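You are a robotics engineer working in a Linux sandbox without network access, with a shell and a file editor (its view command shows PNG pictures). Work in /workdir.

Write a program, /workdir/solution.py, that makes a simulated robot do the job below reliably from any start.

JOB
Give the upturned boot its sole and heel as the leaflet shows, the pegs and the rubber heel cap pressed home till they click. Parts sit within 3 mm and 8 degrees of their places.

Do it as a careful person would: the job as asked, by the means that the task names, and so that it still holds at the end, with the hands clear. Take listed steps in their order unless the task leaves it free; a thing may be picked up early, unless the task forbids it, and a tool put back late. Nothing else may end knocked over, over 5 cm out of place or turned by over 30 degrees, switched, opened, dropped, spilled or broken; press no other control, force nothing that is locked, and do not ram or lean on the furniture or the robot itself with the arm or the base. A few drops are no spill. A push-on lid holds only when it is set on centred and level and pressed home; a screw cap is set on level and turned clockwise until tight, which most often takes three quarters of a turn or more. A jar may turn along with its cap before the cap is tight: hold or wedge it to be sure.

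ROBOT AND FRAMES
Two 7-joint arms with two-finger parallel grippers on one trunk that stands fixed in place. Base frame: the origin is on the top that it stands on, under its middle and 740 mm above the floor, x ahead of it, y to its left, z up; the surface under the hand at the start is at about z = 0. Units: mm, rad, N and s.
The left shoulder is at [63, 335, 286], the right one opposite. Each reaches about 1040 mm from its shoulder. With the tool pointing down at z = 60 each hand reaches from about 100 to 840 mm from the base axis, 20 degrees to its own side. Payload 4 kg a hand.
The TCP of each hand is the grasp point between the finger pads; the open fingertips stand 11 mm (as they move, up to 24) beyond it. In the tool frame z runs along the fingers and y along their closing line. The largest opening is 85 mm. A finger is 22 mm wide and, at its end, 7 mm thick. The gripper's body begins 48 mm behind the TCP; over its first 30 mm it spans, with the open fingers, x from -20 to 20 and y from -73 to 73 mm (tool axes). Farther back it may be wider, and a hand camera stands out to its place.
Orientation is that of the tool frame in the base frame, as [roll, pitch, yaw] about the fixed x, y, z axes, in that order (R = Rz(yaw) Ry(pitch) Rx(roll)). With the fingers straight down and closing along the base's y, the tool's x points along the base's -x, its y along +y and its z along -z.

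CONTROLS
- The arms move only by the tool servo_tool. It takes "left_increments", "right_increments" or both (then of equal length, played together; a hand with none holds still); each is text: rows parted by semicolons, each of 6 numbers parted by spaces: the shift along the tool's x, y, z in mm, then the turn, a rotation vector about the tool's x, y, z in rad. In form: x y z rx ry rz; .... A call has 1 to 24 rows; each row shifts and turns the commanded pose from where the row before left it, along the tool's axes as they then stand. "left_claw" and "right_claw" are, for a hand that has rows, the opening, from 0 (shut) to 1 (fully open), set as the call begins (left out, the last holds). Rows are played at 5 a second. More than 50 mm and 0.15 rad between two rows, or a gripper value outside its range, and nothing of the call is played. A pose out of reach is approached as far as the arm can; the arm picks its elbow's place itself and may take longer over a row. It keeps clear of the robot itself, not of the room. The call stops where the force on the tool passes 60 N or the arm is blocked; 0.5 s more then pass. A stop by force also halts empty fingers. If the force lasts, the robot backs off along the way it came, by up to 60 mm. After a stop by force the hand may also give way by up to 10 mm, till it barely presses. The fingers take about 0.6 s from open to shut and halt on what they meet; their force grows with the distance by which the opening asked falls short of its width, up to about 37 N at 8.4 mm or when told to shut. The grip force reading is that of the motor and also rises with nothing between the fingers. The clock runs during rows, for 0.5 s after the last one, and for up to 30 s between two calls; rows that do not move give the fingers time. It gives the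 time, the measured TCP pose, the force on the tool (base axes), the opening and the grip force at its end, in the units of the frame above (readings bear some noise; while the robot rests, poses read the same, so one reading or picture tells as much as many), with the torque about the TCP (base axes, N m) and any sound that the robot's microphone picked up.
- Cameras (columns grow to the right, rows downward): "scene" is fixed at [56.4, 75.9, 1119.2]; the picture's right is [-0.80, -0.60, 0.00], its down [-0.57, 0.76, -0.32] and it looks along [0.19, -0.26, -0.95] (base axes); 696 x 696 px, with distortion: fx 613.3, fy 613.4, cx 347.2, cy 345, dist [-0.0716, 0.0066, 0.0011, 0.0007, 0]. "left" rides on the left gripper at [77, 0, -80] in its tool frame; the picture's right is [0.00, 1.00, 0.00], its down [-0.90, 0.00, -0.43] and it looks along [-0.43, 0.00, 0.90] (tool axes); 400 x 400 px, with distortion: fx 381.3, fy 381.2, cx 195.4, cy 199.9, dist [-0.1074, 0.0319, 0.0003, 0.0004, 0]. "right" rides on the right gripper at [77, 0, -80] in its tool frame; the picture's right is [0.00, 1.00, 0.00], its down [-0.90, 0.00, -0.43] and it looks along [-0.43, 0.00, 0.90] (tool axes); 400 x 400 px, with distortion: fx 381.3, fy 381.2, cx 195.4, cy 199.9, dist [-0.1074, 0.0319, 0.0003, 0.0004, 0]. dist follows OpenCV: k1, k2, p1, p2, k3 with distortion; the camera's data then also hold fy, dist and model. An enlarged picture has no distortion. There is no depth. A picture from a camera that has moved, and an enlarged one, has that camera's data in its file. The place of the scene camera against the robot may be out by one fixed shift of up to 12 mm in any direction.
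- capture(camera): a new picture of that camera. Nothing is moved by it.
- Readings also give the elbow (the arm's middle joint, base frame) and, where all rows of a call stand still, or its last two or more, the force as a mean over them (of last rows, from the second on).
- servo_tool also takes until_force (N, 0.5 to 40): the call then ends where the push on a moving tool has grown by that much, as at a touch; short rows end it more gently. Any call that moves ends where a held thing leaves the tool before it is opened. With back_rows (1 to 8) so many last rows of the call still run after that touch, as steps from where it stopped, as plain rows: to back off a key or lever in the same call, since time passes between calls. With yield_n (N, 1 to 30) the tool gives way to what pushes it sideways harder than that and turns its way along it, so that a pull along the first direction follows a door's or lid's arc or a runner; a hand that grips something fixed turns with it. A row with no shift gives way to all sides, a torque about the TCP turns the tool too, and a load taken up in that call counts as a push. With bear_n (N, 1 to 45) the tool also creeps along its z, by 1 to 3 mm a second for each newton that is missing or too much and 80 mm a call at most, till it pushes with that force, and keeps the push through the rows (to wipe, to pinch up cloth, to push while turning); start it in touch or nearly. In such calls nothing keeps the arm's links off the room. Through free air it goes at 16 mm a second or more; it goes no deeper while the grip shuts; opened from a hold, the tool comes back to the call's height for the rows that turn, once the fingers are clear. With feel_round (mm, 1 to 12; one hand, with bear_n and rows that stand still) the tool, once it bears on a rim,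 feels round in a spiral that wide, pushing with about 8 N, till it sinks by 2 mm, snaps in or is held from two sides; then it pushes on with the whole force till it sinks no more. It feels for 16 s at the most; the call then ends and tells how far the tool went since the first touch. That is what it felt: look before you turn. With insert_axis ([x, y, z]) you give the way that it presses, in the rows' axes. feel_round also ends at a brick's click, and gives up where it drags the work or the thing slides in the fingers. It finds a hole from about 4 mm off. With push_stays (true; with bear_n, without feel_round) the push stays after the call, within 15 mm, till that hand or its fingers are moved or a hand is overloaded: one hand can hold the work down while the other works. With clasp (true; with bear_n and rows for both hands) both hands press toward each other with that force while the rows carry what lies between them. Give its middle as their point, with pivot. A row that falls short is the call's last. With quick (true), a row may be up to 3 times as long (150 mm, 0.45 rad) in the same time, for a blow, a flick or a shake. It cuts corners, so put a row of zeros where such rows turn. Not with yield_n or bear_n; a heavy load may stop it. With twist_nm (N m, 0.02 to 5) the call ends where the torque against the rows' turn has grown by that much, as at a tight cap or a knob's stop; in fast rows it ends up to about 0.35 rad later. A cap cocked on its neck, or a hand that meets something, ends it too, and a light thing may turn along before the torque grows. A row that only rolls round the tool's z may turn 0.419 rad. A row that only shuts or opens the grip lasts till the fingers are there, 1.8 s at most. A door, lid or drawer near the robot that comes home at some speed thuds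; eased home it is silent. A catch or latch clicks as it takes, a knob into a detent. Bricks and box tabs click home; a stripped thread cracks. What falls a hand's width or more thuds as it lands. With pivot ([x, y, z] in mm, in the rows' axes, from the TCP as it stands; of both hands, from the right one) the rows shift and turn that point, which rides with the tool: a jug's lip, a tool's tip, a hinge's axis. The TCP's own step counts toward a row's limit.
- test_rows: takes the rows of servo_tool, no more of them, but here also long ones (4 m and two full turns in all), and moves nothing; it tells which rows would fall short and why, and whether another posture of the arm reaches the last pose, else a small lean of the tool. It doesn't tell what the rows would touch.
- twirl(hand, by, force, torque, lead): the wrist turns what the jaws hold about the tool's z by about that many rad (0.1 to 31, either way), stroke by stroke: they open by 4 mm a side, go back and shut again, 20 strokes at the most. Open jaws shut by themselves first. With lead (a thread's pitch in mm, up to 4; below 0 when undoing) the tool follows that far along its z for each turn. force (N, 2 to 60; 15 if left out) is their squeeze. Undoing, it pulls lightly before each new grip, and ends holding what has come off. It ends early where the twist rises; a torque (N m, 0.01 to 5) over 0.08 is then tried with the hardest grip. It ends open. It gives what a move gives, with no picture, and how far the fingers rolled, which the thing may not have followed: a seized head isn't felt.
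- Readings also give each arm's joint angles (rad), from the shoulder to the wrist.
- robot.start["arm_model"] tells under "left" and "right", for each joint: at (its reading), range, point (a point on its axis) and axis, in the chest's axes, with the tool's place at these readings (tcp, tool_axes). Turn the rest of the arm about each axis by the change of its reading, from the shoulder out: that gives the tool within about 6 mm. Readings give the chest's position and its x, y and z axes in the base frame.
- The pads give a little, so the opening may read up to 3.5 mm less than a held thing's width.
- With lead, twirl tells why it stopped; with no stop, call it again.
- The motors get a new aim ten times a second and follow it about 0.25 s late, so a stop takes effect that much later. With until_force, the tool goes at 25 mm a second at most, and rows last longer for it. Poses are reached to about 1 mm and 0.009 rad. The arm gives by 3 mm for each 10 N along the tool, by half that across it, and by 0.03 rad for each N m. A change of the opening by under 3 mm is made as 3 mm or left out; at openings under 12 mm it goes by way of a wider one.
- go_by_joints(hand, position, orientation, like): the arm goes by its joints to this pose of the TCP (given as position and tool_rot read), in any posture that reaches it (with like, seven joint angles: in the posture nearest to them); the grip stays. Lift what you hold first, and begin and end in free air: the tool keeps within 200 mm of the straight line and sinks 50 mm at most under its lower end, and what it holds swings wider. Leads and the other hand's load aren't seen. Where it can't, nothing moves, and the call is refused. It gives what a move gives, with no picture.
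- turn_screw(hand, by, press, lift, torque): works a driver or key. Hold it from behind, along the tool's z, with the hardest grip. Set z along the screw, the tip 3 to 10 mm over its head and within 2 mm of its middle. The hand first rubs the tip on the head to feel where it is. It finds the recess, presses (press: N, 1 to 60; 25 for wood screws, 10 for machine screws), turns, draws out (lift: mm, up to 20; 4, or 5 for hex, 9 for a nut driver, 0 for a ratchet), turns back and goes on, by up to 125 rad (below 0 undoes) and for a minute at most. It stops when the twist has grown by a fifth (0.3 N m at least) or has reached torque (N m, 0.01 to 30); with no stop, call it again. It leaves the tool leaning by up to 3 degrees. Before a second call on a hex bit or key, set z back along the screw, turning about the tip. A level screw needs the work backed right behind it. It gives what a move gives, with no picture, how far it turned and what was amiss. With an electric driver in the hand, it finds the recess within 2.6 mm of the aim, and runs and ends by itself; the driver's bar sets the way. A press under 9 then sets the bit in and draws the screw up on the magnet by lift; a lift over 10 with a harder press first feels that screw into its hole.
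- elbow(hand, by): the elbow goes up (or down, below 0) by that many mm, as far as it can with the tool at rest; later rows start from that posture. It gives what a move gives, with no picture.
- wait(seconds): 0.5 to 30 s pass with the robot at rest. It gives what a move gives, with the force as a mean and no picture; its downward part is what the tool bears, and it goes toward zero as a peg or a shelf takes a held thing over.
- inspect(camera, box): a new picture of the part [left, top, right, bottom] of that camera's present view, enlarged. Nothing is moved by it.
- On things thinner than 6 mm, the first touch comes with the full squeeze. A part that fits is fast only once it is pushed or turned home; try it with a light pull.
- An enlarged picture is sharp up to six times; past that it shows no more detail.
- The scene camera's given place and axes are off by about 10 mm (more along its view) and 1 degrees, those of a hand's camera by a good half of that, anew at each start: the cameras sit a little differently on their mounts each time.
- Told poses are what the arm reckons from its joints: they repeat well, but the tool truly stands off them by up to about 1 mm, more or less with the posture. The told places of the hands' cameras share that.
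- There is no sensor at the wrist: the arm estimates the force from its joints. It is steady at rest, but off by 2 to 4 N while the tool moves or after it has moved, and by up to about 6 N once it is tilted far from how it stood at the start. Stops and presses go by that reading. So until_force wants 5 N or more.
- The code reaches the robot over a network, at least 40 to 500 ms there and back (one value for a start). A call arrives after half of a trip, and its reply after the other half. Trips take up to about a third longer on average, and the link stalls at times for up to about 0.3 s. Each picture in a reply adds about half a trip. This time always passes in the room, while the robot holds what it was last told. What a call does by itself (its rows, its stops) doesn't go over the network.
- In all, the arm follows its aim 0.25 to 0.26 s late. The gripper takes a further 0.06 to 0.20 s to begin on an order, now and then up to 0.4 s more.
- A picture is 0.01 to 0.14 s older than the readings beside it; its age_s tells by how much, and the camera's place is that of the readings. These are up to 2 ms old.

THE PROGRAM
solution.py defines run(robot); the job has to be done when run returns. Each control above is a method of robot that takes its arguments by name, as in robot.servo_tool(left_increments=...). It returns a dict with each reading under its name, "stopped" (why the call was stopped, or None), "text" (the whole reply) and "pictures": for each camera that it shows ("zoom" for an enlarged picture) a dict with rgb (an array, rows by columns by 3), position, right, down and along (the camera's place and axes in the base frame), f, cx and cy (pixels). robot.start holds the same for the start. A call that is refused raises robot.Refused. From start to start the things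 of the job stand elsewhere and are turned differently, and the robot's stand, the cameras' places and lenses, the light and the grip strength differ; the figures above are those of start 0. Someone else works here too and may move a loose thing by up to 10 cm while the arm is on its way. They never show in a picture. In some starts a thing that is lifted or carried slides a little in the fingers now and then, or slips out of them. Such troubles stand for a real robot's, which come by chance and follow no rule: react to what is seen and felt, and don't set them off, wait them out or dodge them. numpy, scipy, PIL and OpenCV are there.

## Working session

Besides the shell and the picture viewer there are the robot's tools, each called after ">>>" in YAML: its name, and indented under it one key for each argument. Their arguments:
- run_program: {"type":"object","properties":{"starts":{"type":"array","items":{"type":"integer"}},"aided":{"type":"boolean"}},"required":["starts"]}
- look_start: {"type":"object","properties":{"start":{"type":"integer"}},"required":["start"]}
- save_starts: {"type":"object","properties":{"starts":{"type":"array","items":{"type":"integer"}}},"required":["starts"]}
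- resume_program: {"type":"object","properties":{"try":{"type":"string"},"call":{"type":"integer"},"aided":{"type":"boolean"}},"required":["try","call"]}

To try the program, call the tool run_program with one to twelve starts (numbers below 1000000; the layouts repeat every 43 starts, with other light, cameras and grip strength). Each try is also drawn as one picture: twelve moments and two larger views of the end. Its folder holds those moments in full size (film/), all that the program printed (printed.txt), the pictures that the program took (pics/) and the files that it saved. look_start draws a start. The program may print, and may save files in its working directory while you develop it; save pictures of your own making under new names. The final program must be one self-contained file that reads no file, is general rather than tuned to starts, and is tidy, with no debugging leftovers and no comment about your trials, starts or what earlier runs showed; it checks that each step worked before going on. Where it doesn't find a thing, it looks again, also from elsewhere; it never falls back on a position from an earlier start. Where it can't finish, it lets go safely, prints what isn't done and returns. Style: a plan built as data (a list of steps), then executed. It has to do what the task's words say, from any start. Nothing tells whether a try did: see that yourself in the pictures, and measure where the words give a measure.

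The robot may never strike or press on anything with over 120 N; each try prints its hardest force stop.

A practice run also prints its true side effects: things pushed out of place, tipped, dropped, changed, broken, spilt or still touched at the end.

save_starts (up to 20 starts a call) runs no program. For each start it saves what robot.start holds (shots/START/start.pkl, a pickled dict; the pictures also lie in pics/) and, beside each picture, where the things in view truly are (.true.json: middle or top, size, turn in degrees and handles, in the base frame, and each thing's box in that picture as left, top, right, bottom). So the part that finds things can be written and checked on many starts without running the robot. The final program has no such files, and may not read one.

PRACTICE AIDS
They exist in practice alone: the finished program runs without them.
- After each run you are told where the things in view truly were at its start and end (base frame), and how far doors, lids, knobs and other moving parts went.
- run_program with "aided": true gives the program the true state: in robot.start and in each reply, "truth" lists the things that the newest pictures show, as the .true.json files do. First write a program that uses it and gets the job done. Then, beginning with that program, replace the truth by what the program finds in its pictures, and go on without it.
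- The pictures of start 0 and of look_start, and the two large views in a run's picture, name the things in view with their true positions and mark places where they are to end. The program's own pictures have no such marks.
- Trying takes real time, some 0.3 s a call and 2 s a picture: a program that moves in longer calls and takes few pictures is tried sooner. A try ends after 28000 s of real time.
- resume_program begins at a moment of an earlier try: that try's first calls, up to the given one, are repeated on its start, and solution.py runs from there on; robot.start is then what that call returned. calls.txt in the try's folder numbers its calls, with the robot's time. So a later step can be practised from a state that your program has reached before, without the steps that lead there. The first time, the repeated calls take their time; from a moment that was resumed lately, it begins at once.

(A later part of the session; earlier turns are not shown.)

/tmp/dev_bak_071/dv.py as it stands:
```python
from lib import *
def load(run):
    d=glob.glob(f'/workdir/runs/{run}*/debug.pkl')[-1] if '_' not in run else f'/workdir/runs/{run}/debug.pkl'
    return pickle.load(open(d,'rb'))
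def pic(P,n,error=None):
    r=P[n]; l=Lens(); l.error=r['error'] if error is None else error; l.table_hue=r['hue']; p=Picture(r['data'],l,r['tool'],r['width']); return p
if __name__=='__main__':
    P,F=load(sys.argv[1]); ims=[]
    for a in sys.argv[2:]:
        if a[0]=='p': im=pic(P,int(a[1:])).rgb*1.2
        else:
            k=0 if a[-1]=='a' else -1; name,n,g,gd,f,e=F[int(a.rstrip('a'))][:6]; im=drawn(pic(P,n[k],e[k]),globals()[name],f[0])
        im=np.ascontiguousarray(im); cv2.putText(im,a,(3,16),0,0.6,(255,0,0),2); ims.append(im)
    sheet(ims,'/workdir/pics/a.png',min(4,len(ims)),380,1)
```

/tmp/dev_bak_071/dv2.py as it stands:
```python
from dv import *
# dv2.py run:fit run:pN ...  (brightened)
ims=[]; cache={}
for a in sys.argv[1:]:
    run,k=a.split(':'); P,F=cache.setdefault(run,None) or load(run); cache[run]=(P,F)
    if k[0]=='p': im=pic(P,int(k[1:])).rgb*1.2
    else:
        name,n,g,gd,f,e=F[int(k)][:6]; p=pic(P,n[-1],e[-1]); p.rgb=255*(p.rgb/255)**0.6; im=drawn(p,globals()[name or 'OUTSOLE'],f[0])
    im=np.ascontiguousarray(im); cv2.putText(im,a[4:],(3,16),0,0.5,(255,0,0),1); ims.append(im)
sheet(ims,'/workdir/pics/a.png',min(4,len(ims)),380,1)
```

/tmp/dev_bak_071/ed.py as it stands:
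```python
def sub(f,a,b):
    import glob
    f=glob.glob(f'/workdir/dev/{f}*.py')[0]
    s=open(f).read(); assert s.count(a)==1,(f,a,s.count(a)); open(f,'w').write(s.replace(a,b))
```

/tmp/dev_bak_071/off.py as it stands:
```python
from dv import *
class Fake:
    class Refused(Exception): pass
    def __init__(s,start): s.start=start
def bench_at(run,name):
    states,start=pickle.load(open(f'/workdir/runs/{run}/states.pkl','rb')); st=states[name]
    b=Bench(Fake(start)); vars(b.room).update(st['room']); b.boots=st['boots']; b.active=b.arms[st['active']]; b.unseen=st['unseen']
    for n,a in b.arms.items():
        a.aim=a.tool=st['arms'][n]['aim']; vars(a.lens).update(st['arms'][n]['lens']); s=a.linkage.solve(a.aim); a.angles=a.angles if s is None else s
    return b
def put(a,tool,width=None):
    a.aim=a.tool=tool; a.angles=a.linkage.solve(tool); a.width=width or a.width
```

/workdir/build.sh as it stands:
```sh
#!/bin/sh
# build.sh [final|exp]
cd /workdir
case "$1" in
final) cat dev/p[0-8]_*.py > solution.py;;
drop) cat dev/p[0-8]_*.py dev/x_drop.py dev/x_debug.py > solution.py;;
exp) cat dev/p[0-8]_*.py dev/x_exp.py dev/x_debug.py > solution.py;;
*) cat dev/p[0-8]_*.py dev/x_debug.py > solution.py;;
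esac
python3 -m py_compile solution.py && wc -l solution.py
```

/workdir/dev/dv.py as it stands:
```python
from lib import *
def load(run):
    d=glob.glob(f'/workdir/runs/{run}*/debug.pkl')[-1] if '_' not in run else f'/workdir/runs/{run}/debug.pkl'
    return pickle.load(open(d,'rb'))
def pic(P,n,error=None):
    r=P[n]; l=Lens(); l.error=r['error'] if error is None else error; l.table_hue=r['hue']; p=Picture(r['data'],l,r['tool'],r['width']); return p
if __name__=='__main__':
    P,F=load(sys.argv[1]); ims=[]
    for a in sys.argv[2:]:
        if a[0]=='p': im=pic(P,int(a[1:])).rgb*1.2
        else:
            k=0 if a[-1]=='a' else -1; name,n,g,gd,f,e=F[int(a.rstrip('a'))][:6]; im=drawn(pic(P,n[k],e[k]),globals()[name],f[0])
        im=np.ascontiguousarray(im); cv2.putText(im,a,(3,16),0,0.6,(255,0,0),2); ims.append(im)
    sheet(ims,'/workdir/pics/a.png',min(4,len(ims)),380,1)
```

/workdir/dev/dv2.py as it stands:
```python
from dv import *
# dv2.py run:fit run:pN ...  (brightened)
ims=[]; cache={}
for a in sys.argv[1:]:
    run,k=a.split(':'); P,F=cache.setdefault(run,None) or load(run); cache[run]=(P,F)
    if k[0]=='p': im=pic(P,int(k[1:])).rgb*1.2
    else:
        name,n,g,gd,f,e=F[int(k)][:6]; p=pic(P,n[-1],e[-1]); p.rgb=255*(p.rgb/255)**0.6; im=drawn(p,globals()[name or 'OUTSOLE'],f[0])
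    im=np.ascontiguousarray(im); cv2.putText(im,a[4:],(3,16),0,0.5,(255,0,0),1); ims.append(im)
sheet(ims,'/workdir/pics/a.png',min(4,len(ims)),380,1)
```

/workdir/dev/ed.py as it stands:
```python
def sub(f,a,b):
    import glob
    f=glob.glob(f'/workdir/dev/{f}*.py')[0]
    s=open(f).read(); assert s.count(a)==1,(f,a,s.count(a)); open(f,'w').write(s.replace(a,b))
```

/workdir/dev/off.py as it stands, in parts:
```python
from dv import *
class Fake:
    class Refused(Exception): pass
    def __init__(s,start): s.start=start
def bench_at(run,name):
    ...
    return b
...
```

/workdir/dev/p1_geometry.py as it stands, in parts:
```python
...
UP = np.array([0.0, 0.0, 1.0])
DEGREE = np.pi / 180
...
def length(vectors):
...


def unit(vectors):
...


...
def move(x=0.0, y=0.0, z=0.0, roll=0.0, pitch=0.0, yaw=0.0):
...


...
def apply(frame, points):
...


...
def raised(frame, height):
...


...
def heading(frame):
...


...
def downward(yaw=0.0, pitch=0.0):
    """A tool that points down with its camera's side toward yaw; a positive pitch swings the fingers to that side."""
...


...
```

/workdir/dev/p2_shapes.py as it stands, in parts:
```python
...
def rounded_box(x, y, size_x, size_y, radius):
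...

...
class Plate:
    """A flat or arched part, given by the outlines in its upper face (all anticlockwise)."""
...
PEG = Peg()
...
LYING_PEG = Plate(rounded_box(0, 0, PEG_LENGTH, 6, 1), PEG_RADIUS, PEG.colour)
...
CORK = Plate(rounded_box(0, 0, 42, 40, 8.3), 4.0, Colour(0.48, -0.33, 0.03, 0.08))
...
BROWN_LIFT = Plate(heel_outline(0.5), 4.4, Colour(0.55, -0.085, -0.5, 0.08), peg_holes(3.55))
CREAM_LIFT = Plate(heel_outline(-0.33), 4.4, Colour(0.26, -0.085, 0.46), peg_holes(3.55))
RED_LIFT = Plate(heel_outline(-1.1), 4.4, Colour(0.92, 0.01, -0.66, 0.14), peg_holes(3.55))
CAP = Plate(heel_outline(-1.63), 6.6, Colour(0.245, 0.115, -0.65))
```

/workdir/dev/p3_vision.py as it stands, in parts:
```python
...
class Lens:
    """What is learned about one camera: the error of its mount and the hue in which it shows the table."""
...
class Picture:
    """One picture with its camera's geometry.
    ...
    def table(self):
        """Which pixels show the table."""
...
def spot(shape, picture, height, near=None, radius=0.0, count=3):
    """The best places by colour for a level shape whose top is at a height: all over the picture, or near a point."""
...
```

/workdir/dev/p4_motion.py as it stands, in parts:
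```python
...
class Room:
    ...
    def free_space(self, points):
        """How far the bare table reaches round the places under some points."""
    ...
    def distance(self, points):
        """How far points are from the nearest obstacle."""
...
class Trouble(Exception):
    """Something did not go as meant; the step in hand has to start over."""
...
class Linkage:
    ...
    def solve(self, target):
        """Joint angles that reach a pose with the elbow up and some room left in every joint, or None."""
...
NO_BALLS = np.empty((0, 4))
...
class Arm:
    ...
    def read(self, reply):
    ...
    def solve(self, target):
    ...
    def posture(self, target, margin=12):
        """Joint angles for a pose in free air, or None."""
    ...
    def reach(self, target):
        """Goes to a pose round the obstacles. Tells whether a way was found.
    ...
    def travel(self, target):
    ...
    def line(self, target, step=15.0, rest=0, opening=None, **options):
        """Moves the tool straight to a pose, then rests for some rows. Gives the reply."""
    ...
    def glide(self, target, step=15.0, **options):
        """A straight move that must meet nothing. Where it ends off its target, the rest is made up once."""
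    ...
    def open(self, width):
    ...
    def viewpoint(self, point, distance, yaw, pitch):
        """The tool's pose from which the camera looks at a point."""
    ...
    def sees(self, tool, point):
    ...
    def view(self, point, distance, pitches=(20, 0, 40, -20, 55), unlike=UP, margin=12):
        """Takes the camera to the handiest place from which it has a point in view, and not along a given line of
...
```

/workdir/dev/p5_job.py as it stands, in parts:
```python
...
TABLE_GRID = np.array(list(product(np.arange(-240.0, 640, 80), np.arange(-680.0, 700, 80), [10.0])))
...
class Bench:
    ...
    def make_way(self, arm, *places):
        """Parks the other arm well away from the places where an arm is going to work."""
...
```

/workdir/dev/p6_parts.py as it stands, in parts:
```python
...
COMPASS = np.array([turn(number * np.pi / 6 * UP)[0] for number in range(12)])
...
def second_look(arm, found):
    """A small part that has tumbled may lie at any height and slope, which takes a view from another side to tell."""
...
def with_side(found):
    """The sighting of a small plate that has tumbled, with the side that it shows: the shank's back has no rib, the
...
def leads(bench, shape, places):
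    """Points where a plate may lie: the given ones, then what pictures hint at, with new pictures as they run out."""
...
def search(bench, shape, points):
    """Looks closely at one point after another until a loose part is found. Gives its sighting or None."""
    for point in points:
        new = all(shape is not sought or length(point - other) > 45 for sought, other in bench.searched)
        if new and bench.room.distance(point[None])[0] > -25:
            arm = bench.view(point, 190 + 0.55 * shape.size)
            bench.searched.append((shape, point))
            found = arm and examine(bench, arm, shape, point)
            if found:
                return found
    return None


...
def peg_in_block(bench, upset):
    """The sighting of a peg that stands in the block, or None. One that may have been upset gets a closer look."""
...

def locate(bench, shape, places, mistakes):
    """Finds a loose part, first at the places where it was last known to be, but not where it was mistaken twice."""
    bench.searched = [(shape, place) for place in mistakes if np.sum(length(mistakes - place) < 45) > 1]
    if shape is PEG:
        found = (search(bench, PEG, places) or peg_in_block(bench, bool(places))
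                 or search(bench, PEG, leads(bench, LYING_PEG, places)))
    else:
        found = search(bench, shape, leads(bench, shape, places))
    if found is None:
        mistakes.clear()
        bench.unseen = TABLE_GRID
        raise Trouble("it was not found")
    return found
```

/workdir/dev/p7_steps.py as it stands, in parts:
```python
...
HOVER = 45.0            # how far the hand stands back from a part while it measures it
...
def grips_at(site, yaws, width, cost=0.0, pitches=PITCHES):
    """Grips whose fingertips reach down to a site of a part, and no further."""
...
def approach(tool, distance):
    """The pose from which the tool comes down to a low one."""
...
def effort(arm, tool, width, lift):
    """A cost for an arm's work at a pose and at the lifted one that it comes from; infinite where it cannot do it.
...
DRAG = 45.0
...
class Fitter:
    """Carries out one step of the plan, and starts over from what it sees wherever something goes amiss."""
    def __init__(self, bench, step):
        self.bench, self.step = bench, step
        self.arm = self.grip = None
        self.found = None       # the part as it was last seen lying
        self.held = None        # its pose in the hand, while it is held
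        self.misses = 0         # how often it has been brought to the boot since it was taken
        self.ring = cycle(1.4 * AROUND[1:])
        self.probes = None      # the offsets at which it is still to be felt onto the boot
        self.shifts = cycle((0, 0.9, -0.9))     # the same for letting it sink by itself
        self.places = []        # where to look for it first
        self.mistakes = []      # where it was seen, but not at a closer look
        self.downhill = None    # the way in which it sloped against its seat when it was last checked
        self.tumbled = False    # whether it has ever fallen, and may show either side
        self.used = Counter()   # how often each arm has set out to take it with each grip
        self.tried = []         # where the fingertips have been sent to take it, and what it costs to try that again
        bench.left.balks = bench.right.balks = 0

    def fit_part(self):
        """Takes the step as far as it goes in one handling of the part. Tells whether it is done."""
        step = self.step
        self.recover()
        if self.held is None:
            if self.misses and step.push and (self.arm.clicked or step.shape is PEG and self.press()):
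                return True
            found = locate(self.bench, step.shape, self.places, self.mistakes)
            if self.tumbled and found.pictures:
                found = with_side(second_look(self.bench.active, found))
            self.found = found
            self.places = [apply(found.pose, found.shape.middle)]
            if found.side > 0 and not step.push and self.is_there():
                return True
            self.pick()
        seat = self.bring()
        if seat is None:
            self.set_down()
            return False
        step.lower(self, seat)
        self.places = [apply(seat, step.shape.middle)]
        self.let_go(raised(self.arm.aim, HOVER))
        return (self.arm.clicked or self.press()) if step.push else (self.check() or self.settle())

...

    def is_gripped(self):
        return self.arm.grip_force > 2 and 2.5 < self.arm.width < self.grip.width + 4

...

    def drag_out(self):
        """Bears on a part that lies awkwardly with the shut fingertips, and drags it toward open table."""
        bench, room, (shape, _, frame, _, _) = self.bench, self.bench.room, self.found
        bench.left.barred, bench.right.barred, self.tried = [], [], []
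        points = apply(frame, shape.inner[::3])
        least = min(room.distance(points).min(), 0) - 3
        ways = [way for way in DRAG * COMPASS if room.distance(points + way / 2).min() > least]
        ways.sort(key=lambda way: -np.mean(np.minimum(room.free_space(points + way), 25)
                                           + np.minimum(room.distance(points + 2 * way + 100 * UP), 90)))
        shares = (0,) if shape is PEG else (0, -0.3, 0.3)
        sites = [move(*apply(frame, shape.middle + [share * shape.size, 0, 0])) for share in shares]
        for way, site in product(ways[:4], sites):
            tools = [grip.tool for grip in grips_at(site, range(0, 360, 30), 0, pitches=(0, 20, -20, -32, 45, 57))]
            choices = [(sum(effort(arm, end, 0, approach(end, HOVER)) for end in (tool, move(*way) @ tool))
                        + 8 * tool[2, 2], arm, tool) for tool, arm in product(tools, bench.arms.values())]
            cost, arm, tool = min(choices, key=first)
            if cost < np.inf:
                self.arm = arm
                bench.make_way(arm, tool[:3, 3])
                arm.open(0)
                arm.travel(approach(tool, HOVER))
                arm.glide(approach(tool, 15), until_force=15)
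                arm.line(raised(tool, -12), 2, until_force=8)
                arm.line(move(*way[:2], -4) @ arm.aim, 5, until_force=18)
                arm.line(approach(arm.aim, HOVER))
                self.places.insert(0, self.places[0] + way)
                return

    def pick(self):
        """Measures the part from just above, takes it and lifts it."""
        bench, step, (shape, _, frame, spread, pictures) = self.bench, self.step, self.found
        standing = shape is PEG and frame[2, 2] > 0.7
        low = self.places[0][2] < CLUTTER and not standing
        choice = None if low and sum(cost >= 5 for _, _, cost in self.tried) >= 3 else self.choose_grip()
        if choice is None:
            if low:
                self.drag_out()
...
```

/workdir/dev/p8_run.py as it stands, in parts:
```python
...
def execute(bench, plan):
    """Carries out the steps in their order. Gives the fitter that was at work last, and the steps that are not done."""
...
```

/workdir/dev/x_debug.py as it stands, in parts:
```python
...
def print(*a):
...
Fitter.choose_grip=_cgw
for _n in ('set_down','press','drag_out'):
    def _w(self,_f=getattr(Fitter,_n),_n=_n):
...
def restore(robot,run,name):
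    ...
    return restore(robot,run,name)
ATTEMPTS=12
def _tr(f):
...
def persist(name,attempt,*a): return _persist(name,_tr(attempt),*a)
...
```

View /workdir/pics/a.png

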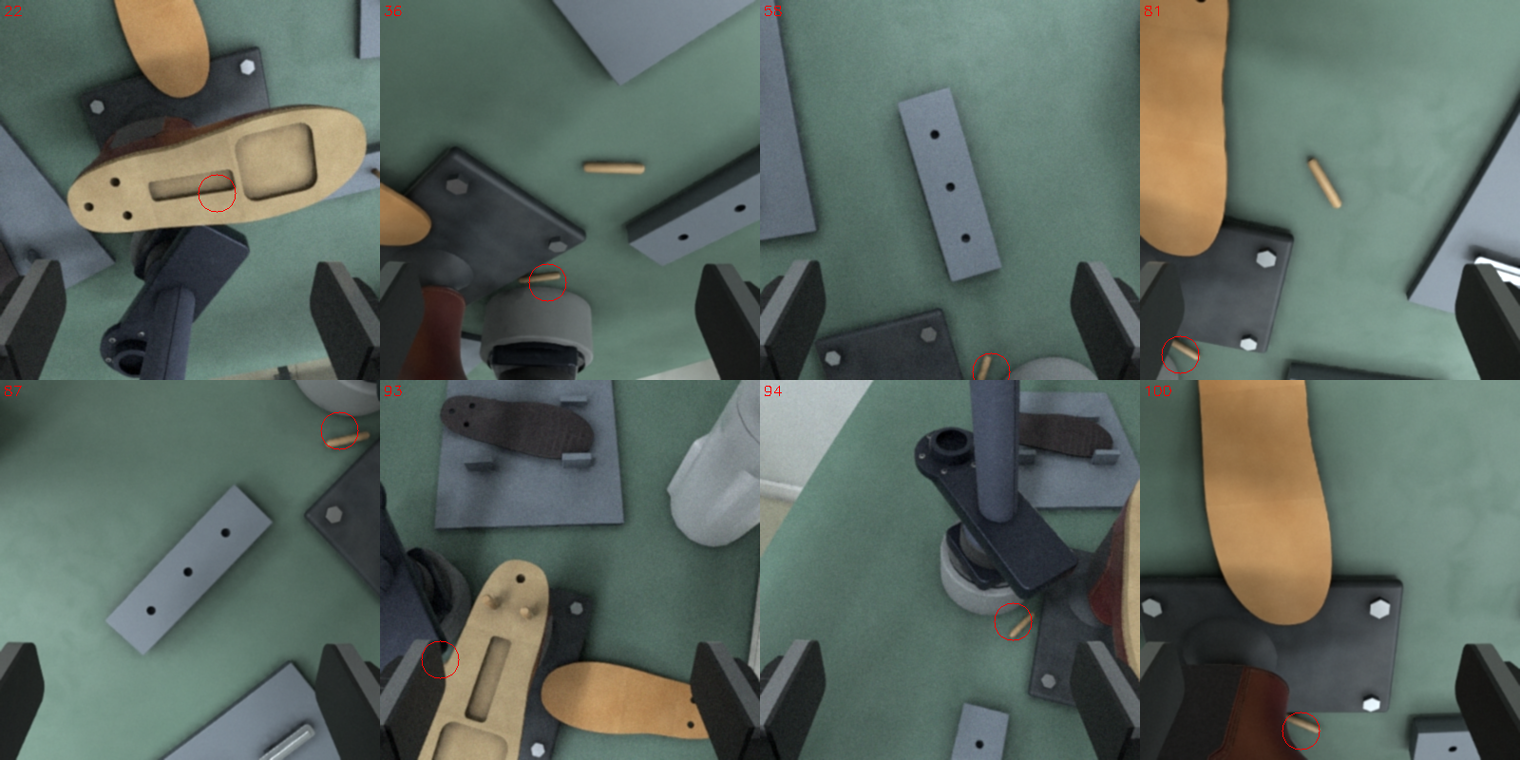

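```bash
cd /workdir/dev; cat > /tmp/t.py <<'E'
from off import *
b=bench_at('122_start248','peg 3')
for pt in ([72,-10,12.],[86,-6,12.],[62,-14,12.]):
  pt=np.array(pt)
  for d in (209,260,310):
    out=[]
    for a in b.arms.values():
        a.other.angles=a.other.linkage.solve(move(*a.other.linkage.shoulder[:2],330,yaw=np.sign(a.other.linkage.shoulder[1])*1.2)@move(270)@downward())
        n=[]
        for pitch in (20,0,40,-20,55):
            k=0
            for yaw in np.arange(0,360,10):
                tool=a.viewpoint(pt,d,yaw*DEGREE,pitch*DEGREE)
                k+= a.sees(tool,pt) and a.posture(tool,12) is not None
            n.append(int(k))
        out.append(n)
    print(pt,d,b.room.distance(pt[None]).round(),out)
E
PYTHONPATH=.:$PYTHONPATH python3 /tmp/t.py
cat > /tmp/t2.py <<'E'
from off import *
P,F=load('122_start308'); b=bench_at('122_start308','rubber heel cap')
for w in (8,12):
  edge=Plate(rounded_box(0,0,CAP.size,w,3),6.0,CAP.colour)
  for n in range(81,112):
    r=P[n]
    if 'dist' not in r['data']: continue
    l=Lens(); l.error=r['error']; l.table_hue=r['hue']
    p=Picture(r['data'],l,r['tool'],r['width'],NO_BALLS,b.room.body_distance)
    hs=[h for h in spot(edge,p,23) if h.score>0.3]
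    if hs: print(w,n,[(round(h.score,2),apply(h.pose,edge.middle).round()[:2].tolist(),round(heading(h.pose)/DEGREE)%180,int(b.room.distance(apply(h.pose,edge.middle)[None])[0])) for h in hs])
E
PYTHONPATH=.:$PYTHONPATH python3 /tmp/t2.py
```

```text
[ 72. -10.  12.] 209 [18.] [[0, 0, 0, 0, 0], [0, 0, 0, 0, 0]]
[ 72. -10.  12.] 260 [18.] [[0, 0, 1, 1, 0], [0, 8, 0, 0, 0]]
[ 72. -10.  12.] 310 [18.] [[0, 8, 12, 5, 1], [0, 9, 12, 6, 6]]
[86. -6. 12.] 209 [10.] [[0, 0, 0, 0, 0], [0, 0, 0, 0, 0]]
[86. -6. 12.] 260 [10.] [[0, 0, 0, 1, 0], [7, 7, 0, 0, 1]]
[86. -6. 12.] 310 [10.] [[9, 8, 11, 8, 2], [6, 7, 13, 9, 4]]
[ 62. -14.  12.] 209 [9.] [[0, 0, 0, 0, 1], [0, 0, 0, 0, 0]]
[ 62. -14.  12.] 260 [9.] [[0, 0, 1, 2, 0], [0, 0, 0, 0, 0]]
[ 62. -14.  12.] 310 [9.] [[0, 11, 12, 5, 1], [0, 12, 12, 6, 7]]
8 81 [(0.44, [282.0, 43.0], 24, 84)]
8 82 [(0.61, [127.0, -40.0], 138, 13), (0.55, [280.0, 46.0], 6, 82), (0.54, [233.0, -70.0], 48, 100)]
8 84 [(0.48, [279.0, 49.0], 12, 81)]
8 85 [(0.7, [217.0, 33.0], 138, 22), (0.67, [234.0, 15.0], 132, 43), (0.55, [200.0, 49.0], 138, 14)]
8 88 [(0.58, [277.0, 50.0], 18, 79), (0.58, [169.0, 78.0], 132, 14), (0.54, [152.0, 95.0], 138, 14)]
8 89 [(0.57, [350.0, 192.0], 126, -29), (0.47, [281.0, 48.0], 12, 83), (0.43, [255.0, 272.0], 126, -19)]
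8 94 [(0.34, [281.0, 277.0], 72, -36)]
8 106 [(0.47, [278.0, 48.0], 12, 81), (0.31, [302.0, 53.0], 12, 77)]
8 107 [(0.66, [221.0, 30.0], 138, 27), (0.6, [238.0, 12.0], 132, 48), (0.58, [204.0, 46.0], 138, 15)]
8 111 [(0.61, [169.0, 77.0], 132, 13), (0.55, [276.0, 50.0], 18, 78), (0.54, [153.0, 94.0], 132, 14)]
12 81 [(0.34, [283.0, 45.0], 24, 85)]
12 82 [(0.66, [234.0, -70.0], 48, 100), (0.41, [279.0, 47.0], 6, 82), (0.39, [127.0, -40.0], 132, 13)]
12 84 [(0.33, [279.0, 48.0], 24, 81)]
12 85 [(0.47, [216.0, 34.0], 138, 22), (0.43, [237.0, 14.0], 138, 47), (0.38, [280.0, 48.0], 6, 83)]
12 88 [(0.47, [276.0, 48.0], 24, 78), (0.38, [169.0, 79.0], 138, 14), (0.35, [152.0, 95.0], 132, 14)]
12 89 [(0.43, [351.0, 192.0], 126, -29), (0.36, [255.0, 272.0], 126, -19), (0.33, [280.0, 48.0], 24, 82)]
12 91 [(0.33, [396.0, 132.0], 0, -21)]
12 94 [(0.42, [277.0, 277.0], 102, -34)]
12 106 [(0.32, [278.0, 48.0], 24, 81)]
12 107 [(0.43, [225.0, 28.0], 138, 30), (0.42, [281.0, 48.0], 6, 83), (0.38, [207.0, 43.0], 138, 15)]
12 111 [(0.5, [276.0, 50.0], 18, 78), (0.39, [169.0, 77.0], 138, 13), (0.34, [153.0, 94.0], 132, 14)]
```

```bash
cd /workdir/dev; cat > /tmp/e1.py <<'E'
from ed import *
sub('p6','''            arm = bench.view(point, 190 + 0.55 * shape.size)
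''','''            arm = bench.view(point, 190 + 0.55 * shape.size) or bench.view(point, 320)
''')
s=open('p6_parts.py').read()
a=s.index('def locate(')
s=s[:a]+'''def locate(bench, shape, places, mistakes):
    """Finds a loose part, first at the places where it was last known to be, but not where it was mistaken twice."""
    bench.searched = [(shape, place) for place in mistakes if np.sum(length(mistakes - place) < 45) > 1]
    if shape is not PEG:
        return search(bench, shape, leads(bench, shape, places))
    return (search(bench, PEG, places) or peg_in_block(bench, bool(places))
            or search(bench, PEG, leads(bench, LYING_PEG, places)))


def on_edge(bench, shape, ruled_out):
    """The frame, with y across it, in which most pictures agree that a small plate stands on its edge, or None."""
    edge = Plate(rounded_box(0, 0, shape.size, 8, 3), 0.1, shape.colour)
    hints = chain.from_iterable(spot(edge, picture, shape.size / 2) for picture in bench.overviews[-40:])
    frames = [frame for score, frame in hints if score > 0.35 and bench.room.distance(frame[None, :3, 3])[0] > 25
              and all(length(frame[:3, 3] - place) > 20 for place in ruled_out)]
    return max(frames, key=lambda frame: sum(length((frame - other)[:3, 3]) < 8 for other in frames), default=None)
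'''
open('p6_parts.py','w').write(s)
sub('p7','''            found = locate(self.bench, step.shape, self.places, self.mistakes)
            if self.tumbled and found.pictures:
                found = with_side(second_look(self.bench.active, found))
            self.found = found
            self.places = [apply(found.pose, found.shape.middle)]
            if found.side > 0 and''','''            self.find()
            if self.found.side > 0 and''')
sub('p7','''    def is_gripped(self):''','''    def find(self):
        found = locate(self.bench, self.step.shape, self.places, self.mistakes)
        if found is None:
            self.mistakes, self.bench.unseen = [], TABLE_GRID
            if self.tumbled and self.step.shape in (CORK, BROWN_LIFT, CREAM_LIFT, RED_LIFT, CAP):
                self.topple()
            raise Trouble("it was not found")
        if self.tumbled and found.pictures:
            found = with_side(second_look(self.bench.active, found))
        self.found, self.places = found, [apply(found.pose, found.shape.middle)]

    def is_gripped(self):''')
s=open('p7_steps.py').read()
a=s.index('    def drag_out('); b=s.index('    def pick(')
s=s[:a]+'''    def stroke(self, moves):
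        """Brings the shut fingertips down at a place and draws them along a way: the first such move that can be made."""
        bench = self.bench
        for place, way in moves:
            grips = grips_at(move(*place), range(0, 360, 30), 0, pitches=(0, 20, -20, -32, 45, 57))
            choices = [(sum(effort(arm, end, 0, approach(end, HOVER)) for end in (tool, move(*way) @ tool))
                        + 8 * tool[2, 2], arm, tool) for (tool, *_), arm in product(grips, bench.arms.values())]
            cost, arm, tool = min(choices, key=first)
            if cost < np.inf:
                self.arm = arm
                bench.make_way(arm, tool[:3, 3])
                arm.open(0)
                arm.travel(approach(tool, HOVER))
                arm.glide(approach(tool, 15), until_force=15)
                arm.line(raised(tool, -12), 2, until_force=8)
                arm.line(move(*way[:2], -4) @ arm.aim, 5, until_force=18)
                arm.line(approach(arm.aim, HOVER))
                self.places.insert(0, place * [1, 1, 0] + way + 10 * UP)
                return

    def drag_out(self):
        """Bears on a part that lies awkwardly, or reaches behind it if it is a peg, and drags it toward open table."""
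        bench, room, (shape, _, frame, _, _) = self.bench, self.bench.room, self.found
        bench.left.barred, bench.right.barred, self.tried = [], [], []
        points = apply(frame, shape.inner[::3])
        least = min(room.distance(points).min(), 0) - 3
        ways = [way for way in DRAG * COMPASS if room.distance(points + way / 2).min() > least]
        ways.sort(key=lambda way: -np.mean(np.minimum(room.free_space(points + way), 25)
                                           + np.minimum(room.distance(points + 2 * way + 100 * UP), 90)))
        if shape is PEG:
            ways.sort(key=lambda way: abs(way @ frame[:3, 2]) > 0.8 * DRAG)
            moves = product(next(self.hooks), ways[:4])
            self.stroke((apply(frame, shape.middle) - hook * unit(way), way) for hook, way in moves)
        else:
            sites = [apply(frame, shape.middle + [share * shape.size, 0, 0]) for share in (0, -0.3, 0.3)]
            self.stroke((site, way) for way, site in product(ways[:4], sites))

    def topple(self):
        """Pushes over what looks like the part standing on its edge."""
        frame = on_edge(self.bench, self.step.shape, self.toppled)
        if frame is not None:
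            middle, across = frame[:3, 3], DRAG * frame[:3, 1]
            self.toppled.append(middle)
            ways = sorted((across, -across), key=lambda way: -self.bench.room.free_space(middle + way))
            self.stroke((middle - 0.55 * way + 21 * UP, way) for way in ways)

'''+s[b:]
open('p7_steps.py','w').write(s)
sub('p7','''        self.places = []        # where to look for it first
''','''        self.hooks = cycle(((10, 0), (0,)))     # how far behind a peg the fingertips come down to drag it
        self.places = []        # where to look for it first
''')
sub('p7','''        self.downhill = None ''','''        self.toppled = []       # where it has been taken to stand on its edge
        self.downhill = None ''')
E
PYTHONPATH=.:$PYTHONPATH python3 /tmp/e1.py; awk 'length>120{print FILENAME":"FNR": "length": "$0}' p[0-8]_*.py
sed -i "s/for _n in ('set_down','press','drag_out'):/for _n in ('set_down','press','drag_out','topple'):/" x_debug.py
cat > x_exp.py <<'E'


def experiment(robot):
    b,plan=restore(robot,RUN,'rubber heel cap')
    for a in b.arms.values(): a.aim=a.tool
    b.room.shoulders=np.array(b.room.shoulders)
    f=Fitter(b,plan[0]); f.places=[np.array([250,40,10.])]; f.tumbled=True; b.unseen=TABLE_GRID[length(TABLE_GRID-[250,40,10])<300]
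    persist('cap',plan[0].work,f)
RUN='122_start308'
ATTEMPTS=8
E
cd ..; ./build.sh exp; sed -n 302,307p runs/122_start308/calls.txt
```

```text
p7_steps.py:311: 122:         """Brings the shut fingertips down at a place and draws them along a way: the first such move that can be made."""
2198 solution.py
302 618.7 s inspect
303 620.8 s go_by_joints
304 623.6 s go_by_joints
305 625.3 s wait
306 627.7 s go_by_joints
307 629.7 s servo_tool
```

>>> resume_program:
  try: "122_start308"
  call: 305

```text
start 308: the program ran to its end; ended at 875 s after 101 calls; force stops 0; side effects: none; picture: runs/123_start308/film.png
truly, at the start (base frame, mm): leather midsole middle [187.0, 153.0, 9.0], turned -152.0 degrees; rubber outsole middle [-169.0, 74.0, 11.0], turned -152.0 degrees; brown heel lift middle [460.0, -108.0, 19.0], turned -42.0 degrees; cream heel lift middle [333.0, 4.0, 19.0], turned -42.0 degrees; red heel lift middle [397.0, -52.0, 19.0], turned -42.0 degrees; steel shank middle [268.0, -71.0, 19.0], turned -42.0 degrees; cork filler middle [332.0, -127.0, 19.0], turned -42.0 degrees; beech peg middle [72.0, -124.0, 21.0], turned -33.0 degrees; beech peg middle [106.0, -145.0, 21.0], turned -33.0 degrees; beech peg middle [139.0, -167.0, 21.0], turned -33.0 degrees; rubber heel cap middle [395.0, -184.0, 21.0], turned -42.0 degrees; leaflet middle [354.0, 272.0, 133.0], turned -45.0 degrees; heel board middle [362.0, -94.0, 9.0], turned -42.0 degrees; peg block middle [106.0, -145.0, 8.0], turned -33.0 degrees
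truly, at the end (base frame, mm): leather midsole middle [121.0, 46.0, 150.0], turned -45.0 degrees; rubber outsole middle [121.0, 45.0, 154.0], turned -46.0 degrees; brown heel lift middle [72.0, 92.0, 154.0], turned -45.0 degrees; cream heel lift middle [72.0, 92.0, 159.0], turned -45.0 degrees; red heel lift middle [73.0, 93.0, 163.0], turned -45.0 degrees; beech peg middle [88.0, 94.0, 152.0], turned 30.0 degrees; rubber heel cap middle [73.0, 92.0, 170.0], turned -45.0 degrees; sole board middle [-122.0, 215.0, 14.0], turned -34.0 degrees; peg block middle [105.0, -144.0, 8.0], turned -33.0 degrees; leaflet middle [354.0, 272.0, 133.0], turned -45.0 degrees; heel board middle [362.0, -94.0, 9.0], turned -42.0 degrees
rubber heel cap: topple @797 | cap: it was not found @818
```

```bash
cd /workdir/dev; cat > /tmp/e1.py <<'E'
from ed import *
sub('p7','"""Brings the shut fingertips down at a place and draws them along a way: the first such move that can be made."""','"""Brings the shut fingertips down at a place and draws them along a way: the first such move within reach."""')
E
PYTHONPATH=.:$PYTHONPATH python3 /tmp/e1.py
cat > x_exp.py <<'E'


def experiment(robot):
    b,plan=restore(robot,RUN,'peg 3')
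    b.room.shoulders=np.array(b.room.shoulders)
    execute(b,plan[:1])
RUN='122_start248'
ATTEMPTS=8
E
cd ..; ./build.sh exp
```

```text
2196 solution.py
```

>>> resume_program:
  try: "122_start248"
  call: 339

```text
start 248: the program ran to its end; ended at 1173 s after 73 calls; force stops 0; side effects: none; picture: runs/124_start248/film.png
truly, at the start (base frame, mm): leather midsole middle [195.0, 142.0, 9.0], turned -131.0 degrees; rubber outsole middle [-137.0, 183.0, 18.0], turned 46.0 degrees; brown heel lift middle [494.0, -118.0, 19.0], turned -51.0 degrees; cream heel lift middle [387.0, 14.0, 19.0], turned -51.0 degrees; red heel lift middle [441.0, -53.0, 19.0], turned -51.0 degrees; steel shank middle [310.0, -50.0, 19.0], turned -51.0 degrees; cork filler middle [364.0, -116.0, 19.0], turned -51.0 degrees; beech peg middle [139.0, -99.0, 21.0], turned -44.0 degrees; beech peg middle [168.0, -127.0, 21.0], turned -44.0 degrees; beech peg middle [197.0, -155.0, 21.0], turned -44.0 degrees; rubber heel cap middle [416.0, -182.0, 21.0], turned -51.0 degrees; heel board middle [399.0, -87.0, 9.0], turned -51.0 degrees
truly, at the end (base frame, mm): leather midsole middle [195.0, 142.0, 9.0], turned -131.0 degrees; rubber outsole middle [-137.0, 183.0, 18.0], turned 46.0 degrees; brown heel lift middle [494.0, -118.0, 19.0], turned -51.0 degrees; cream heel lift middle [387.0, 14.0, 19.0], turned -51.0 degrees; red heel lift middle [441.0, -53.0, 19.0], turned -51.0 degrees; steel shank middle [310.0, -50.0, 19.0], turned -51.0 degrees; cork filler middle [364.0, -116.0, 19.0], turned -51.0 degrees; beech peg middle [65.0, -10.0, 3.0], turned 15.0 degrees; rubber heel cap middle [416.0, -182.0, 21.0], turned -51.0 degrees; peg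 block middle [169.0, -128.0, 8.0], turned -44.0 degrees; heel board middle [399.0, -87.0, 9.0], turned -51.0 degrees; sole board middle [-123.0, 192.0, 14.0], turned -28.0 degrees
peg 3: drag_out @927x12 | peg 3: no hand could take it where it lay @967x12
```

```bash
cd /workdir; grep -v "^   route" runs/124_start248/log.txt | sed 's/head pan.*//; s/moved.*//' | cut -c1-190 | head -60; ls runs/124_start248/film
```

```text
STEP peg 3 call 18
  r reach t910 #25 [ 186.4 -132.1  187.7] err [ 0.23  0.55 -0.07  0.13  0.23  0.2 ] w14.8/0 F[0. 1. 1.]   
  r line t913 #26 [ 186.4 -132.1  187.7] err [ 0.45  0.45 -0.09  0.17  0.11  0.09] w84.8/0 F[0. 1. 1.] {'opening': 85.0}  
   fit0 PEG_BLOCK p[18] (170.24 -128.43 -0.30 | 0.02 -0.11 136.11) sup 0.99 
   fit1 PEG_BLOCK p[19] (170.28 -128.44 -0.49 | 0.37 -0.70 136.17) sup 0.98 
  r reach t924 #29 [ 233.9 -376.6  310. ] err [-0.46 -0.28 -0.04  0.1  -0.08  0.07] w84.8/0 F[ 1. -0. -0.]   
  l reach t927 #30 [ 99.2 -59.2 217.6] err [-0.44  0.59  0.67 -0.09  0.   -0.01] w84.8/0 F[-0.  2. -2.]   
   fit2 PEG p[20] (71.06 -18.89 -5.09 | 179.07 88.90 -77.09) sup 0.97 
   fit3 PEG p[21] (71.79 -20.31 -2.82 | 0.82 88.65 104.64) sup 0.97 
>>> peg 3: drag_out
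  l line t941 #33 [ 99.2 -59.2 217.6] err [-0.24  0.24 -0.53 -0.09  0.   -0.07] w0.0/26 F[-1.  2. -2.] {'opening': 0.0}  
  l reach t941 #33 [ 94.9 -50.7  65.4] err [123.05  -0.75 -90.93 -85.89  -0.18 158.18] w0.0/26 F[-1.  2. -2.]   
  l reach t957 #35 [ 94.9 -50.7  65.4] err [-0.08 -0.51  0.02 -0.16 -0.11  0.04] w0.0/26 F[-3. -1.  0.]   
  l line t960 #36 [ 82.4 -28.9  38.4] err [-0.1   0.11  0.17 -0.16 -0.11  0.04] w0.0/26 F[-0. -2.  0.] {'until_force': 15.0}  
  l line t962 #37 [ 76.1 -18.   12.9] err [  8.35  -0.39 -14.18  -0.16   0.01   0.04] w0.0/25 F[-2. -1.  2.] {'until_force': 8.0} stopped in row 10 (left hand): the force on the tool changed
  l line t965 #38 [102.2 -63.3  23.6] err [-1.29 -0.02 -0.64 -0.16 -0.11  0.04] w0.0/26 F[-2.  0. -0.] {'until_force': 18.0}  
  l line t967 #39 [121.1 -96.   64.1] err [ 0.15 -0.16 -0.26 -0.16 -0.22  0.04] w0.0/26 F[-2.  0. -1.]   
>>> peg 3: no hand could take it where it lay
  l reach t969 #40 [162.7 -83.7  76.9] err [ 0.57  0.52 -0.23  0.13  0.   -0.07] w0.0/26 F[-2.  0.  0.]   
  l line t972 #41 [162.7 -83.7  76.9] err [ 0.42  0.7  -0.27  0.13  0.   -0.07] w85.3/0 F[-2.  1. -0.] {'opening': 85.0}  
   fit4 PEG p[22] (65.79 -24.37 -3.18 | 178.24 89.41 -76.19) sup 0.97 
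   fit5 PEG p[23] (67.05 -25.92 -2.16 | 1.15 88.78 105.63) sup 0.99 
>>> peg 3: drag_out
>>> peg 3: no hand could take it where it lay
  l reach t991 #46 [406.4 130.  400. ] err [ 0.28  0.21 -0.26  0.04 -0.09 -0.09] w85.3/0 F[-1.  1. -1.]   
  r reach t997 #47 [129.3 -26.1 217. ] err [ 0.06  0.2   0.07 -0.21 -0.23  0.01] w84.8/0 F[-0. -1.  1.]   
   fit6 PEG p[24] (65.30 -24.95 -8.97 | 1.24 89.34 106.64) sup 1.00 
   fit7 PEG p[25] (66.81 -25.57 -6.79 | 1.02 89.02 106.07) sup 0.74 
>>> peg 3: drag_out
>>> peg 3: no hand could take it where it lay
  r reach t1015 #50 [ 446.4 -433.5  400. ] err [-0.01 -0.03  0.2   0.11 -0.2  -0.1 ] w84.8/0 F[-1.  1.  1.]   
  l reach t1018 #51 [ 94.5 -59.9 207.3] err [-0.24 -0.03  0.28 -0.21 -0.11 -0.01] w85.3/0 F[-0.  1. -1.]   
   fit8 PEG p[26] (67.27 -23.94 -7.47 | 178.38 89.64 -76.29) sup 0.99 
   fit9 PEG p[27] (68.37 -25.88 -4.18 | 0.40 88.33 105.56) sup 1.00 
>>> peg 3: drag_out
>>> peg 3: no hand could take it where it lay
  l reach t1044 #58 [107.7 -80.9  69.3] err [-0.19 -0.08  0.01  0.08  0.12 -0.28] w85.3/0 F[-1. -2.  0.]   
   fit10 PEG p[28] (66.71 -22.76 -6.17 | -1.58 89.35 103.50) sup 1.00 
   fit11 PEG p[29] (67.76 -25.00 -3.71 | -0.33 87.66 104.55) sup 1.00 
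>>> peg 3: drag_out
>>> peg 3: no hand could take it where it lay
  l reach t1057 #61 [105.4 -79.9  70.4] err [ 0.18 -0.18  0.59  0.03  0.12 -0.28] w85.3/0 F[-2. -1. -1.]   
   fit12 PEG p[30] (66.94 -22.81 -6.56 | -1.35 88.84 103.50) sup 1.00 
   fit13 PEG p[31] (67.89 -24.63 -4.39 | -0.63 87.39 104.26) sup 0.99 
>>> peg 3: drag_out
>>> peg 3: no hand could take it where it lay
  l reach t1057 #63 [406.4 130.  400. ] err [-211.17  332.14  297.65   81.62   15.77 -127.97] w85.3/0 F[-2. -1. -1.]   
  l reach t1057 #63 [342.8  47.2 400. ] err [-134.69  257.74  311.14   89.41    8.58 -140.1 ] w85.3/0 F[-2. -1. -1.]   
  l reach t1087 #68 [260.  -16.4 400. ] err [ 0.14  0.09  0.13 -0.07 -0.2   0.21] w85.3/0 F[ 0.  1. -1.]   
  l reach t1090 #69 [406.4 130.  400. ] err [ 0.3  -0.42  0.15 -0.33 -0.09  0.08] w85.3/0 F[-2.  1. -2.]   
  r reach t1096 #70 [127.2 -25.4 217.7] err [ 0.08 -0.32 -0.18  0.32 -0.11  0.01] w84.8/0 F[1. 0. 1.]   
   fit14 PEG p[32] (65.47 -25.54 -8.12 | -1.45 88.86 103.42) sup 1.00 
   fit15 PEG p[33] (68.93 -26.29 -1.67 | -0.47 87.71 104.00) sup 0.79 
>>> peg 3: drag_out
>>> peg 3: no hand could take it where it lay
  r reach t1114 #73 [ 446.4 -433.5  400. ] err [ 0.24  0.26 -0.77  0.02 -0.09  0.01] w84.8/0 F[-0.  0.  2.]   
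  l reach t1117 #74 [ 94.9 -60.2 207.4] err [-0.3   0.18  0.05  0.03 -0.11  0.1 ] w85.3/0 F[-0.  1. -2.]   
   fit16 PEG p[34] (67.10 -24.13 -8.59 | -1.54 89.59 103.82) sup 1.00 
   fit17 PEG p[35] (68.19 -26.09 -5.19 | -0.12 87.74 104.97) sup 1.00 
>>> peg 3: drag_out
00_0s.png
01_35s.png
02_91s.png
03_132s.png
04_200s.png
05_263s.png
06_375s.png
07_462s.png
08_648s.png
09_806s.png
10_1075s.png
11_1173s.png
```

```bash
cd /workdir/dev; cat > /tmp/e1.py <<'E'
from ed import *
sub('p7','''                arm.line(raised(tool, -12), 2, until_force=8)
                arm.line(move(*way[:2], -4) @ arm.aim, 5, until_force=18)
''','''                arm.line(raised(tool, -12), 2, until_force=8)
                arm.line(raised(arm.aim, -3), 1.5)
                arm.line(move(*way[:2], -1) @ arm.aim, 5, until_force=15)
''')
sub('p7','''        if shape is PEG:
            ways.sort(key=lambda way: abs(way @ frame[:3, 2]) > 0.8 * DRAG)
            moves = product(next(self.hooks), ways[:4])
            self.stroke((apply(frame, shape.middle) - hook * unit(way), way) for hook, way in moves)
        else:
            sites = [apply(frame, shape.middle + [share * shape.size, 0, 0]) for share in (0, -0.3, 0.3)]
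            self.stroke((site, way) for way, site in product(ways[:4], sites))
''','''        axis, hooks = (frame[:3, 2], next(self.hooks)) if shape is PEG else (frame[:3, 0], (0,))
        sites = apply(frame, shape.middle) + np.outer((0, -0.3, 0.3), shape.size * axis)
        self.stroke((site - hook * unit(way), way) for hook, way, site in product(hooks, ways[:4], sites))
''')
E
PYTHONPATH=.:$PYTHONPATH python3 /tmp/e1.py; cd ..; ./build.sh exp; sed -i 's/^ATTEMPTS=12$/ATTEMPTS=globals().get("TRIES",12)/' dev/x_debug.py; sed -i 's/^ATTEMPTS=8/TRIES=8/' dev/x_exp.py; ./build.sh exp
```

```text
2193 solution.py
2193 solution.py
```

>>> resume_program:
  try: "122_start248"
  call: 339

```text
start 248: the program ran to its end; ended at 1296 s after 108 calls; force stops 0; side effects: none; picture: runs/125_start248/film.png
truly, at the start (base frame, mm): leather midsole middle [195.0, 142.0, 9.0], turned -131.0 degrees; rubber outsole middle [-137.0, 183.0, 18.0], turned 46.0 degrees; brown heel lift middle [494.0, -118.0, 19.0], turned -51.0 degrees; cream heel lift middle [387.0, 14.0, 19.0], turned -51.0 degrees; red heel lift middle [441.0, -53.0, 19.0], turned -51.0 degrees; steel shank middle [310.0, -50.0, 19.0], turned -51.0 degrees; cork filler middle [364.0, -116.0, 19.0], turned -51.0 degrees; beech peg middle [139.0, -99.0, 21.0], turned -44.0 degrees; beech peg middle [168.0, -127.0, 21.0], turned -44.0 degrees; beech peg middle [197.0, -155.0, 21.0], turned -44.0 degrees; rubber heel cap middle [416.0, -182.0, 21.0], turned -51.0 degrees; heel board middle [399.0, -87.0, 9.0], turned -51.0 degrees
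truly, at the end (base frame, mm): leather midsole middle [195.0, 142.0, 9.0], turned -131.0 degrees; rubber outsole middle [-137.0, 183.0, 18.0], turned 46.0 degrees; brown heel lift middle [494.0, -118.0, 19.0], turned -51.0 degrees; cream heel lift middle [387.0, 14.0, 19.0], turned -51.0 degrees; red heel lift middle [441.0, -53.0, 19.0], turned -51.0 degrees; steel shank middle [310.0, -50.0, 19.0], turned -51.0 degrees; cork filler middle [364.0, -116.0, 19.0], turned -51.0 degrees; beech peg middle [58.0, 0.0, 3.0], turned 12.0 degrees; beech peg middle [72.0, 77.0, 152.0], turned -29.0 degrees; beech peg middle [87.0, 94.0, 152.0], turned 22.0 degrees; rubber heel cap middle [416.0, -182.0, 21.0], turned -51.0 degrees; peg block middle [169.0, -128.0, 8.0], turned -44.0 degrees; heel board middle [399.0, -87.0, 9.0], turned -51.0 degrees; sole board middle [-123.0, 192.0, 14.0], turned -28.0 degrees; leaflet middle [263.0, 358.0, 133.0], turned -44.0 degrees
peg 3: drag_out @926x7 | peg 3: no hand could take it where it lay @962x7 | peg 3: it does not lie where it was seen @1082
```

```bash
cd /workdir; grep -v "^   route" runs/125_start248/log.txt | sed 's/head pan.*//; s/moved.*//' | grep -v "reach t\|opening" | cut -c1-150 | head -70; cd dev; python3 dv2.py 125_start248:p20 125_start248:p22 125_start248:p24 125_start248:p26 125_start248:p28 125_start248:p29 125_start248:p30 125_start248:p32
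```

```text
STEP peg 3 call 18
   fit0 PEG_BLOCK p[18] (170.27 -128.63 -0.32 | 0.02 -0.08 136.08) sup 1.00 
   fit1 PEG_BLOCK p[19] (170.41 -128.62 -0.57 | 0.29 -0.84 136.19) sup 0.98 
   fit2 PEG p[20] (71.44 -18.93 -4.23 | 178.68 89.09 -76.61) sup 1.00 
   fit3 PEG p[21] (71.89 -20.42 -2.30 | 1.08 88.75 104.82) sup 0.94 
>>> peg 3: drag_out
  l line t954 #36 [ 82.3 -18.8  38.4] err [-0.18 -0.47  0.18  0.02  0.3   0.04] w0.0/26 F[-2. -1.  0.] {'until_force': 15.0}  
  l line t957 #37 [76.  -7.9 12.9] err [  7.31   0.25 -13.43   0.14   0.18   0.04] w0.0/26 F[-1. -1.  1.] {'until_force': 8.0} stopped in row 10 (left
  l line t958 #38 [ 79.4 -13.8  23.6] err [ 0.28  0.32 -1.12 -0.04  0.3   0.01] w0.0/26 F[1. 0. 3.]   
  l line t961 #39 [ 79.4 -58.8  22.6] err [-0.56  0.12 -0.03 -0.02  0.18  0.07] w0.0/26 F[-1. -0.  0.] {'until_force': 15.0}  
  l line t963 #40 [ 98.3 -91.5  63.1] err [-0.58  0.53  0.5  -0.02  0.18  0.07] w0.0/26 F[-2. -0.  0.]   
>>> peg 3: no hand could take it where it lay
   fit4 PEG p[22] (61.84 -19.54 2.74 | -0.10 -0.08 36.00) sup 0.61 
   fit5 PEG_BLOCK p[23] (169.46 -127.54 -0.26 | -0.02 0.03 136.18) sup 0.99 
   fit6 PEG_BLOCK p[24] (169.51 -127.46 -0.53 | -0.12 0.05 136.21) sup 0.99 
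   fit7 PEG p[28] (239.68 41.12 0.28 | 0.33 89.82 134.68) sup 0.79 
   fit8 PEG p[28] (224.23 55.29 3.74 | 1.17 89.69 136.59) sup 0.82 
   fit9 PEG p[28] (214.87 70.65 -8.23 | 177.71 89.66 -46.54) sup 0.83 
   fit10 PEG p[28] (193.27 71.41 0.82 | -0.09 -0.03 36.00) sup 0.41 
   fit11 PEG p[28] (212.39 52.82 0.18 | -0.01 -0.01 36.00) sup 0.38 
   fit12 PEG p[28] (209.71 55.49 0.09 | -0.08 -0.00 36.00) sup 0.56 
   fit13 PEG p[29] (242.80 42.52 -9.08 | 0.05 88.58 134.97) sup 0.80 
  grip left (-22.19 -0.00 1.54 | 0.00 58.00 0.00) pitch -32 cost 0.0 side 1 cpu 1.5
   fit14 PEG p[29, 30] (237.88 42.34 1.90 | -0.85 84.86 135.51) sup 0.47 
>>> peg 3: it does not lie where it was seen
  l line t1086 #78 [255.8  24.3 102.1] err [ 0.12  0.24 -0.09  0.1   0.01  0.01] w15.1/0 F[-2.  0. -2.] {'until_force': 15.0}  
   fit15 PEG_BLOCK p[32] (169.72 -129.67 -0.29 | 0.01 -0.03 135.98) sup 0.99 
   fit16 PEG_BLOCK p[33] (169.81 -129.67 -0.55 | 0.16 -0.23 136.03) sup 1.00 
   fit17 PEG p[34] (62.89 -22.13 -2.57 | -0.57 89.64 102.50) sup 1.00 
   fit18 PEG p[35] (62.39 -22.12 -4.50 | -0.47 89.19 102.98) sup 0.87 
>>> peg 3: drag_out
>>> peg 3: no hand could take it where it lay
   fit19 PEG p[36] (61.93 -19.42 -8.33 | 176.98 90.00 -79.36) sup 1.00 
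   fit20 PEG p[37] (62.90 -21.80 -4.87 | 0.28 87.90 103.33) sup 0.99 
>>> peg 3: drag_out
>>> peg 3: no hand could take it where it lay
   fit21 PEG p[38] (59.95 -21.20 -8.99 | -0.16 89.76 102.51) sup 0.90 
   fit22 PEG p[39] (57.15 -20.99 -16.62 | 179.10 87.01 -75.68) sup 0.93 
>>> peg 3: drag_out
  l line t1213 #107 [ 78.2 -40.2  39.4] err [ 0.32 -0.   -0.1   0.14  0.01 -0.11] w0.0/26 F[-2. -2. -0.] {'until_force': 15.0}  
  l line t1216 #108 [ 72.  -29.3  13.9] err [ 4.73 -0.22 -8.18  0.14  0.01 -0.11] w0.0/26 F[-2. -2.  1.] {'until_force': 8.0} stopped in row 13 (left 
  l line t1218 #109 [ 74.  -32.9  19.4] err [ 2.21 -0.24 -1.83  0.14  0.18 -0.11] w0.0/25 F[-2. -1.  7.]   
  l line t1221 #110 [113.  -55.4  18.4] err [ 3.74 -2.44 -0.75  0.31  0.53  0.04] w0.0/25 F[-7.  1.  9.] {'until_force': 15.0}  
  l line t1222 #111 [131.9 -88.1  58.9] err [ 0.   -0.65  0.28  0.21 -0.11 -0.11] w0.0/25 F[-1. -1. -0.]   
>>> peg 3: no hand could take it where it lay
  l line t1225 #112 [131.9 -88.1  93.9] err [-0.36 -0.63  0.09  0.21 -0.11 -0.11] w0.0/26 F[-1. -1. -0.] {'until_force': 15.0}  
   fit23 PEG p[40] (58.14 -14.84 -1.99 | 179.62 88.63 -77.67) sup 1.00 
   fit24 PEG p[41] (59.68 -16.31 -0.92 | 0.64 89.56 102.83) sup 0.97 
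>>> peg 3: drag_out
>>> peg 3: no hand could take it where it lay
   fit25 PEG p[42] (57.89 -14.91 -7.47 | -0.00 89.16 101.94) sup 0.97 
   fit26 PEG p[43] (55.55 -15.24 -13.78 | -176.21 89.78 -73.06) sup 0.77 
>>> peg 3: drag_out
>>> peg 3: no hand could take it where it lay
   fit27 PEG p[44] (55.89 -15.09 -11.19 | 179.70 89.68 -77.91) sup 0.99 
   fit28 PEG p[45] (58.87 -16.67 -4.99 | 0.23 88.13 102.23) sup 0.83 
>>> peg 3: drag_out
>>> peg 3: no hand could take it where it lay
```

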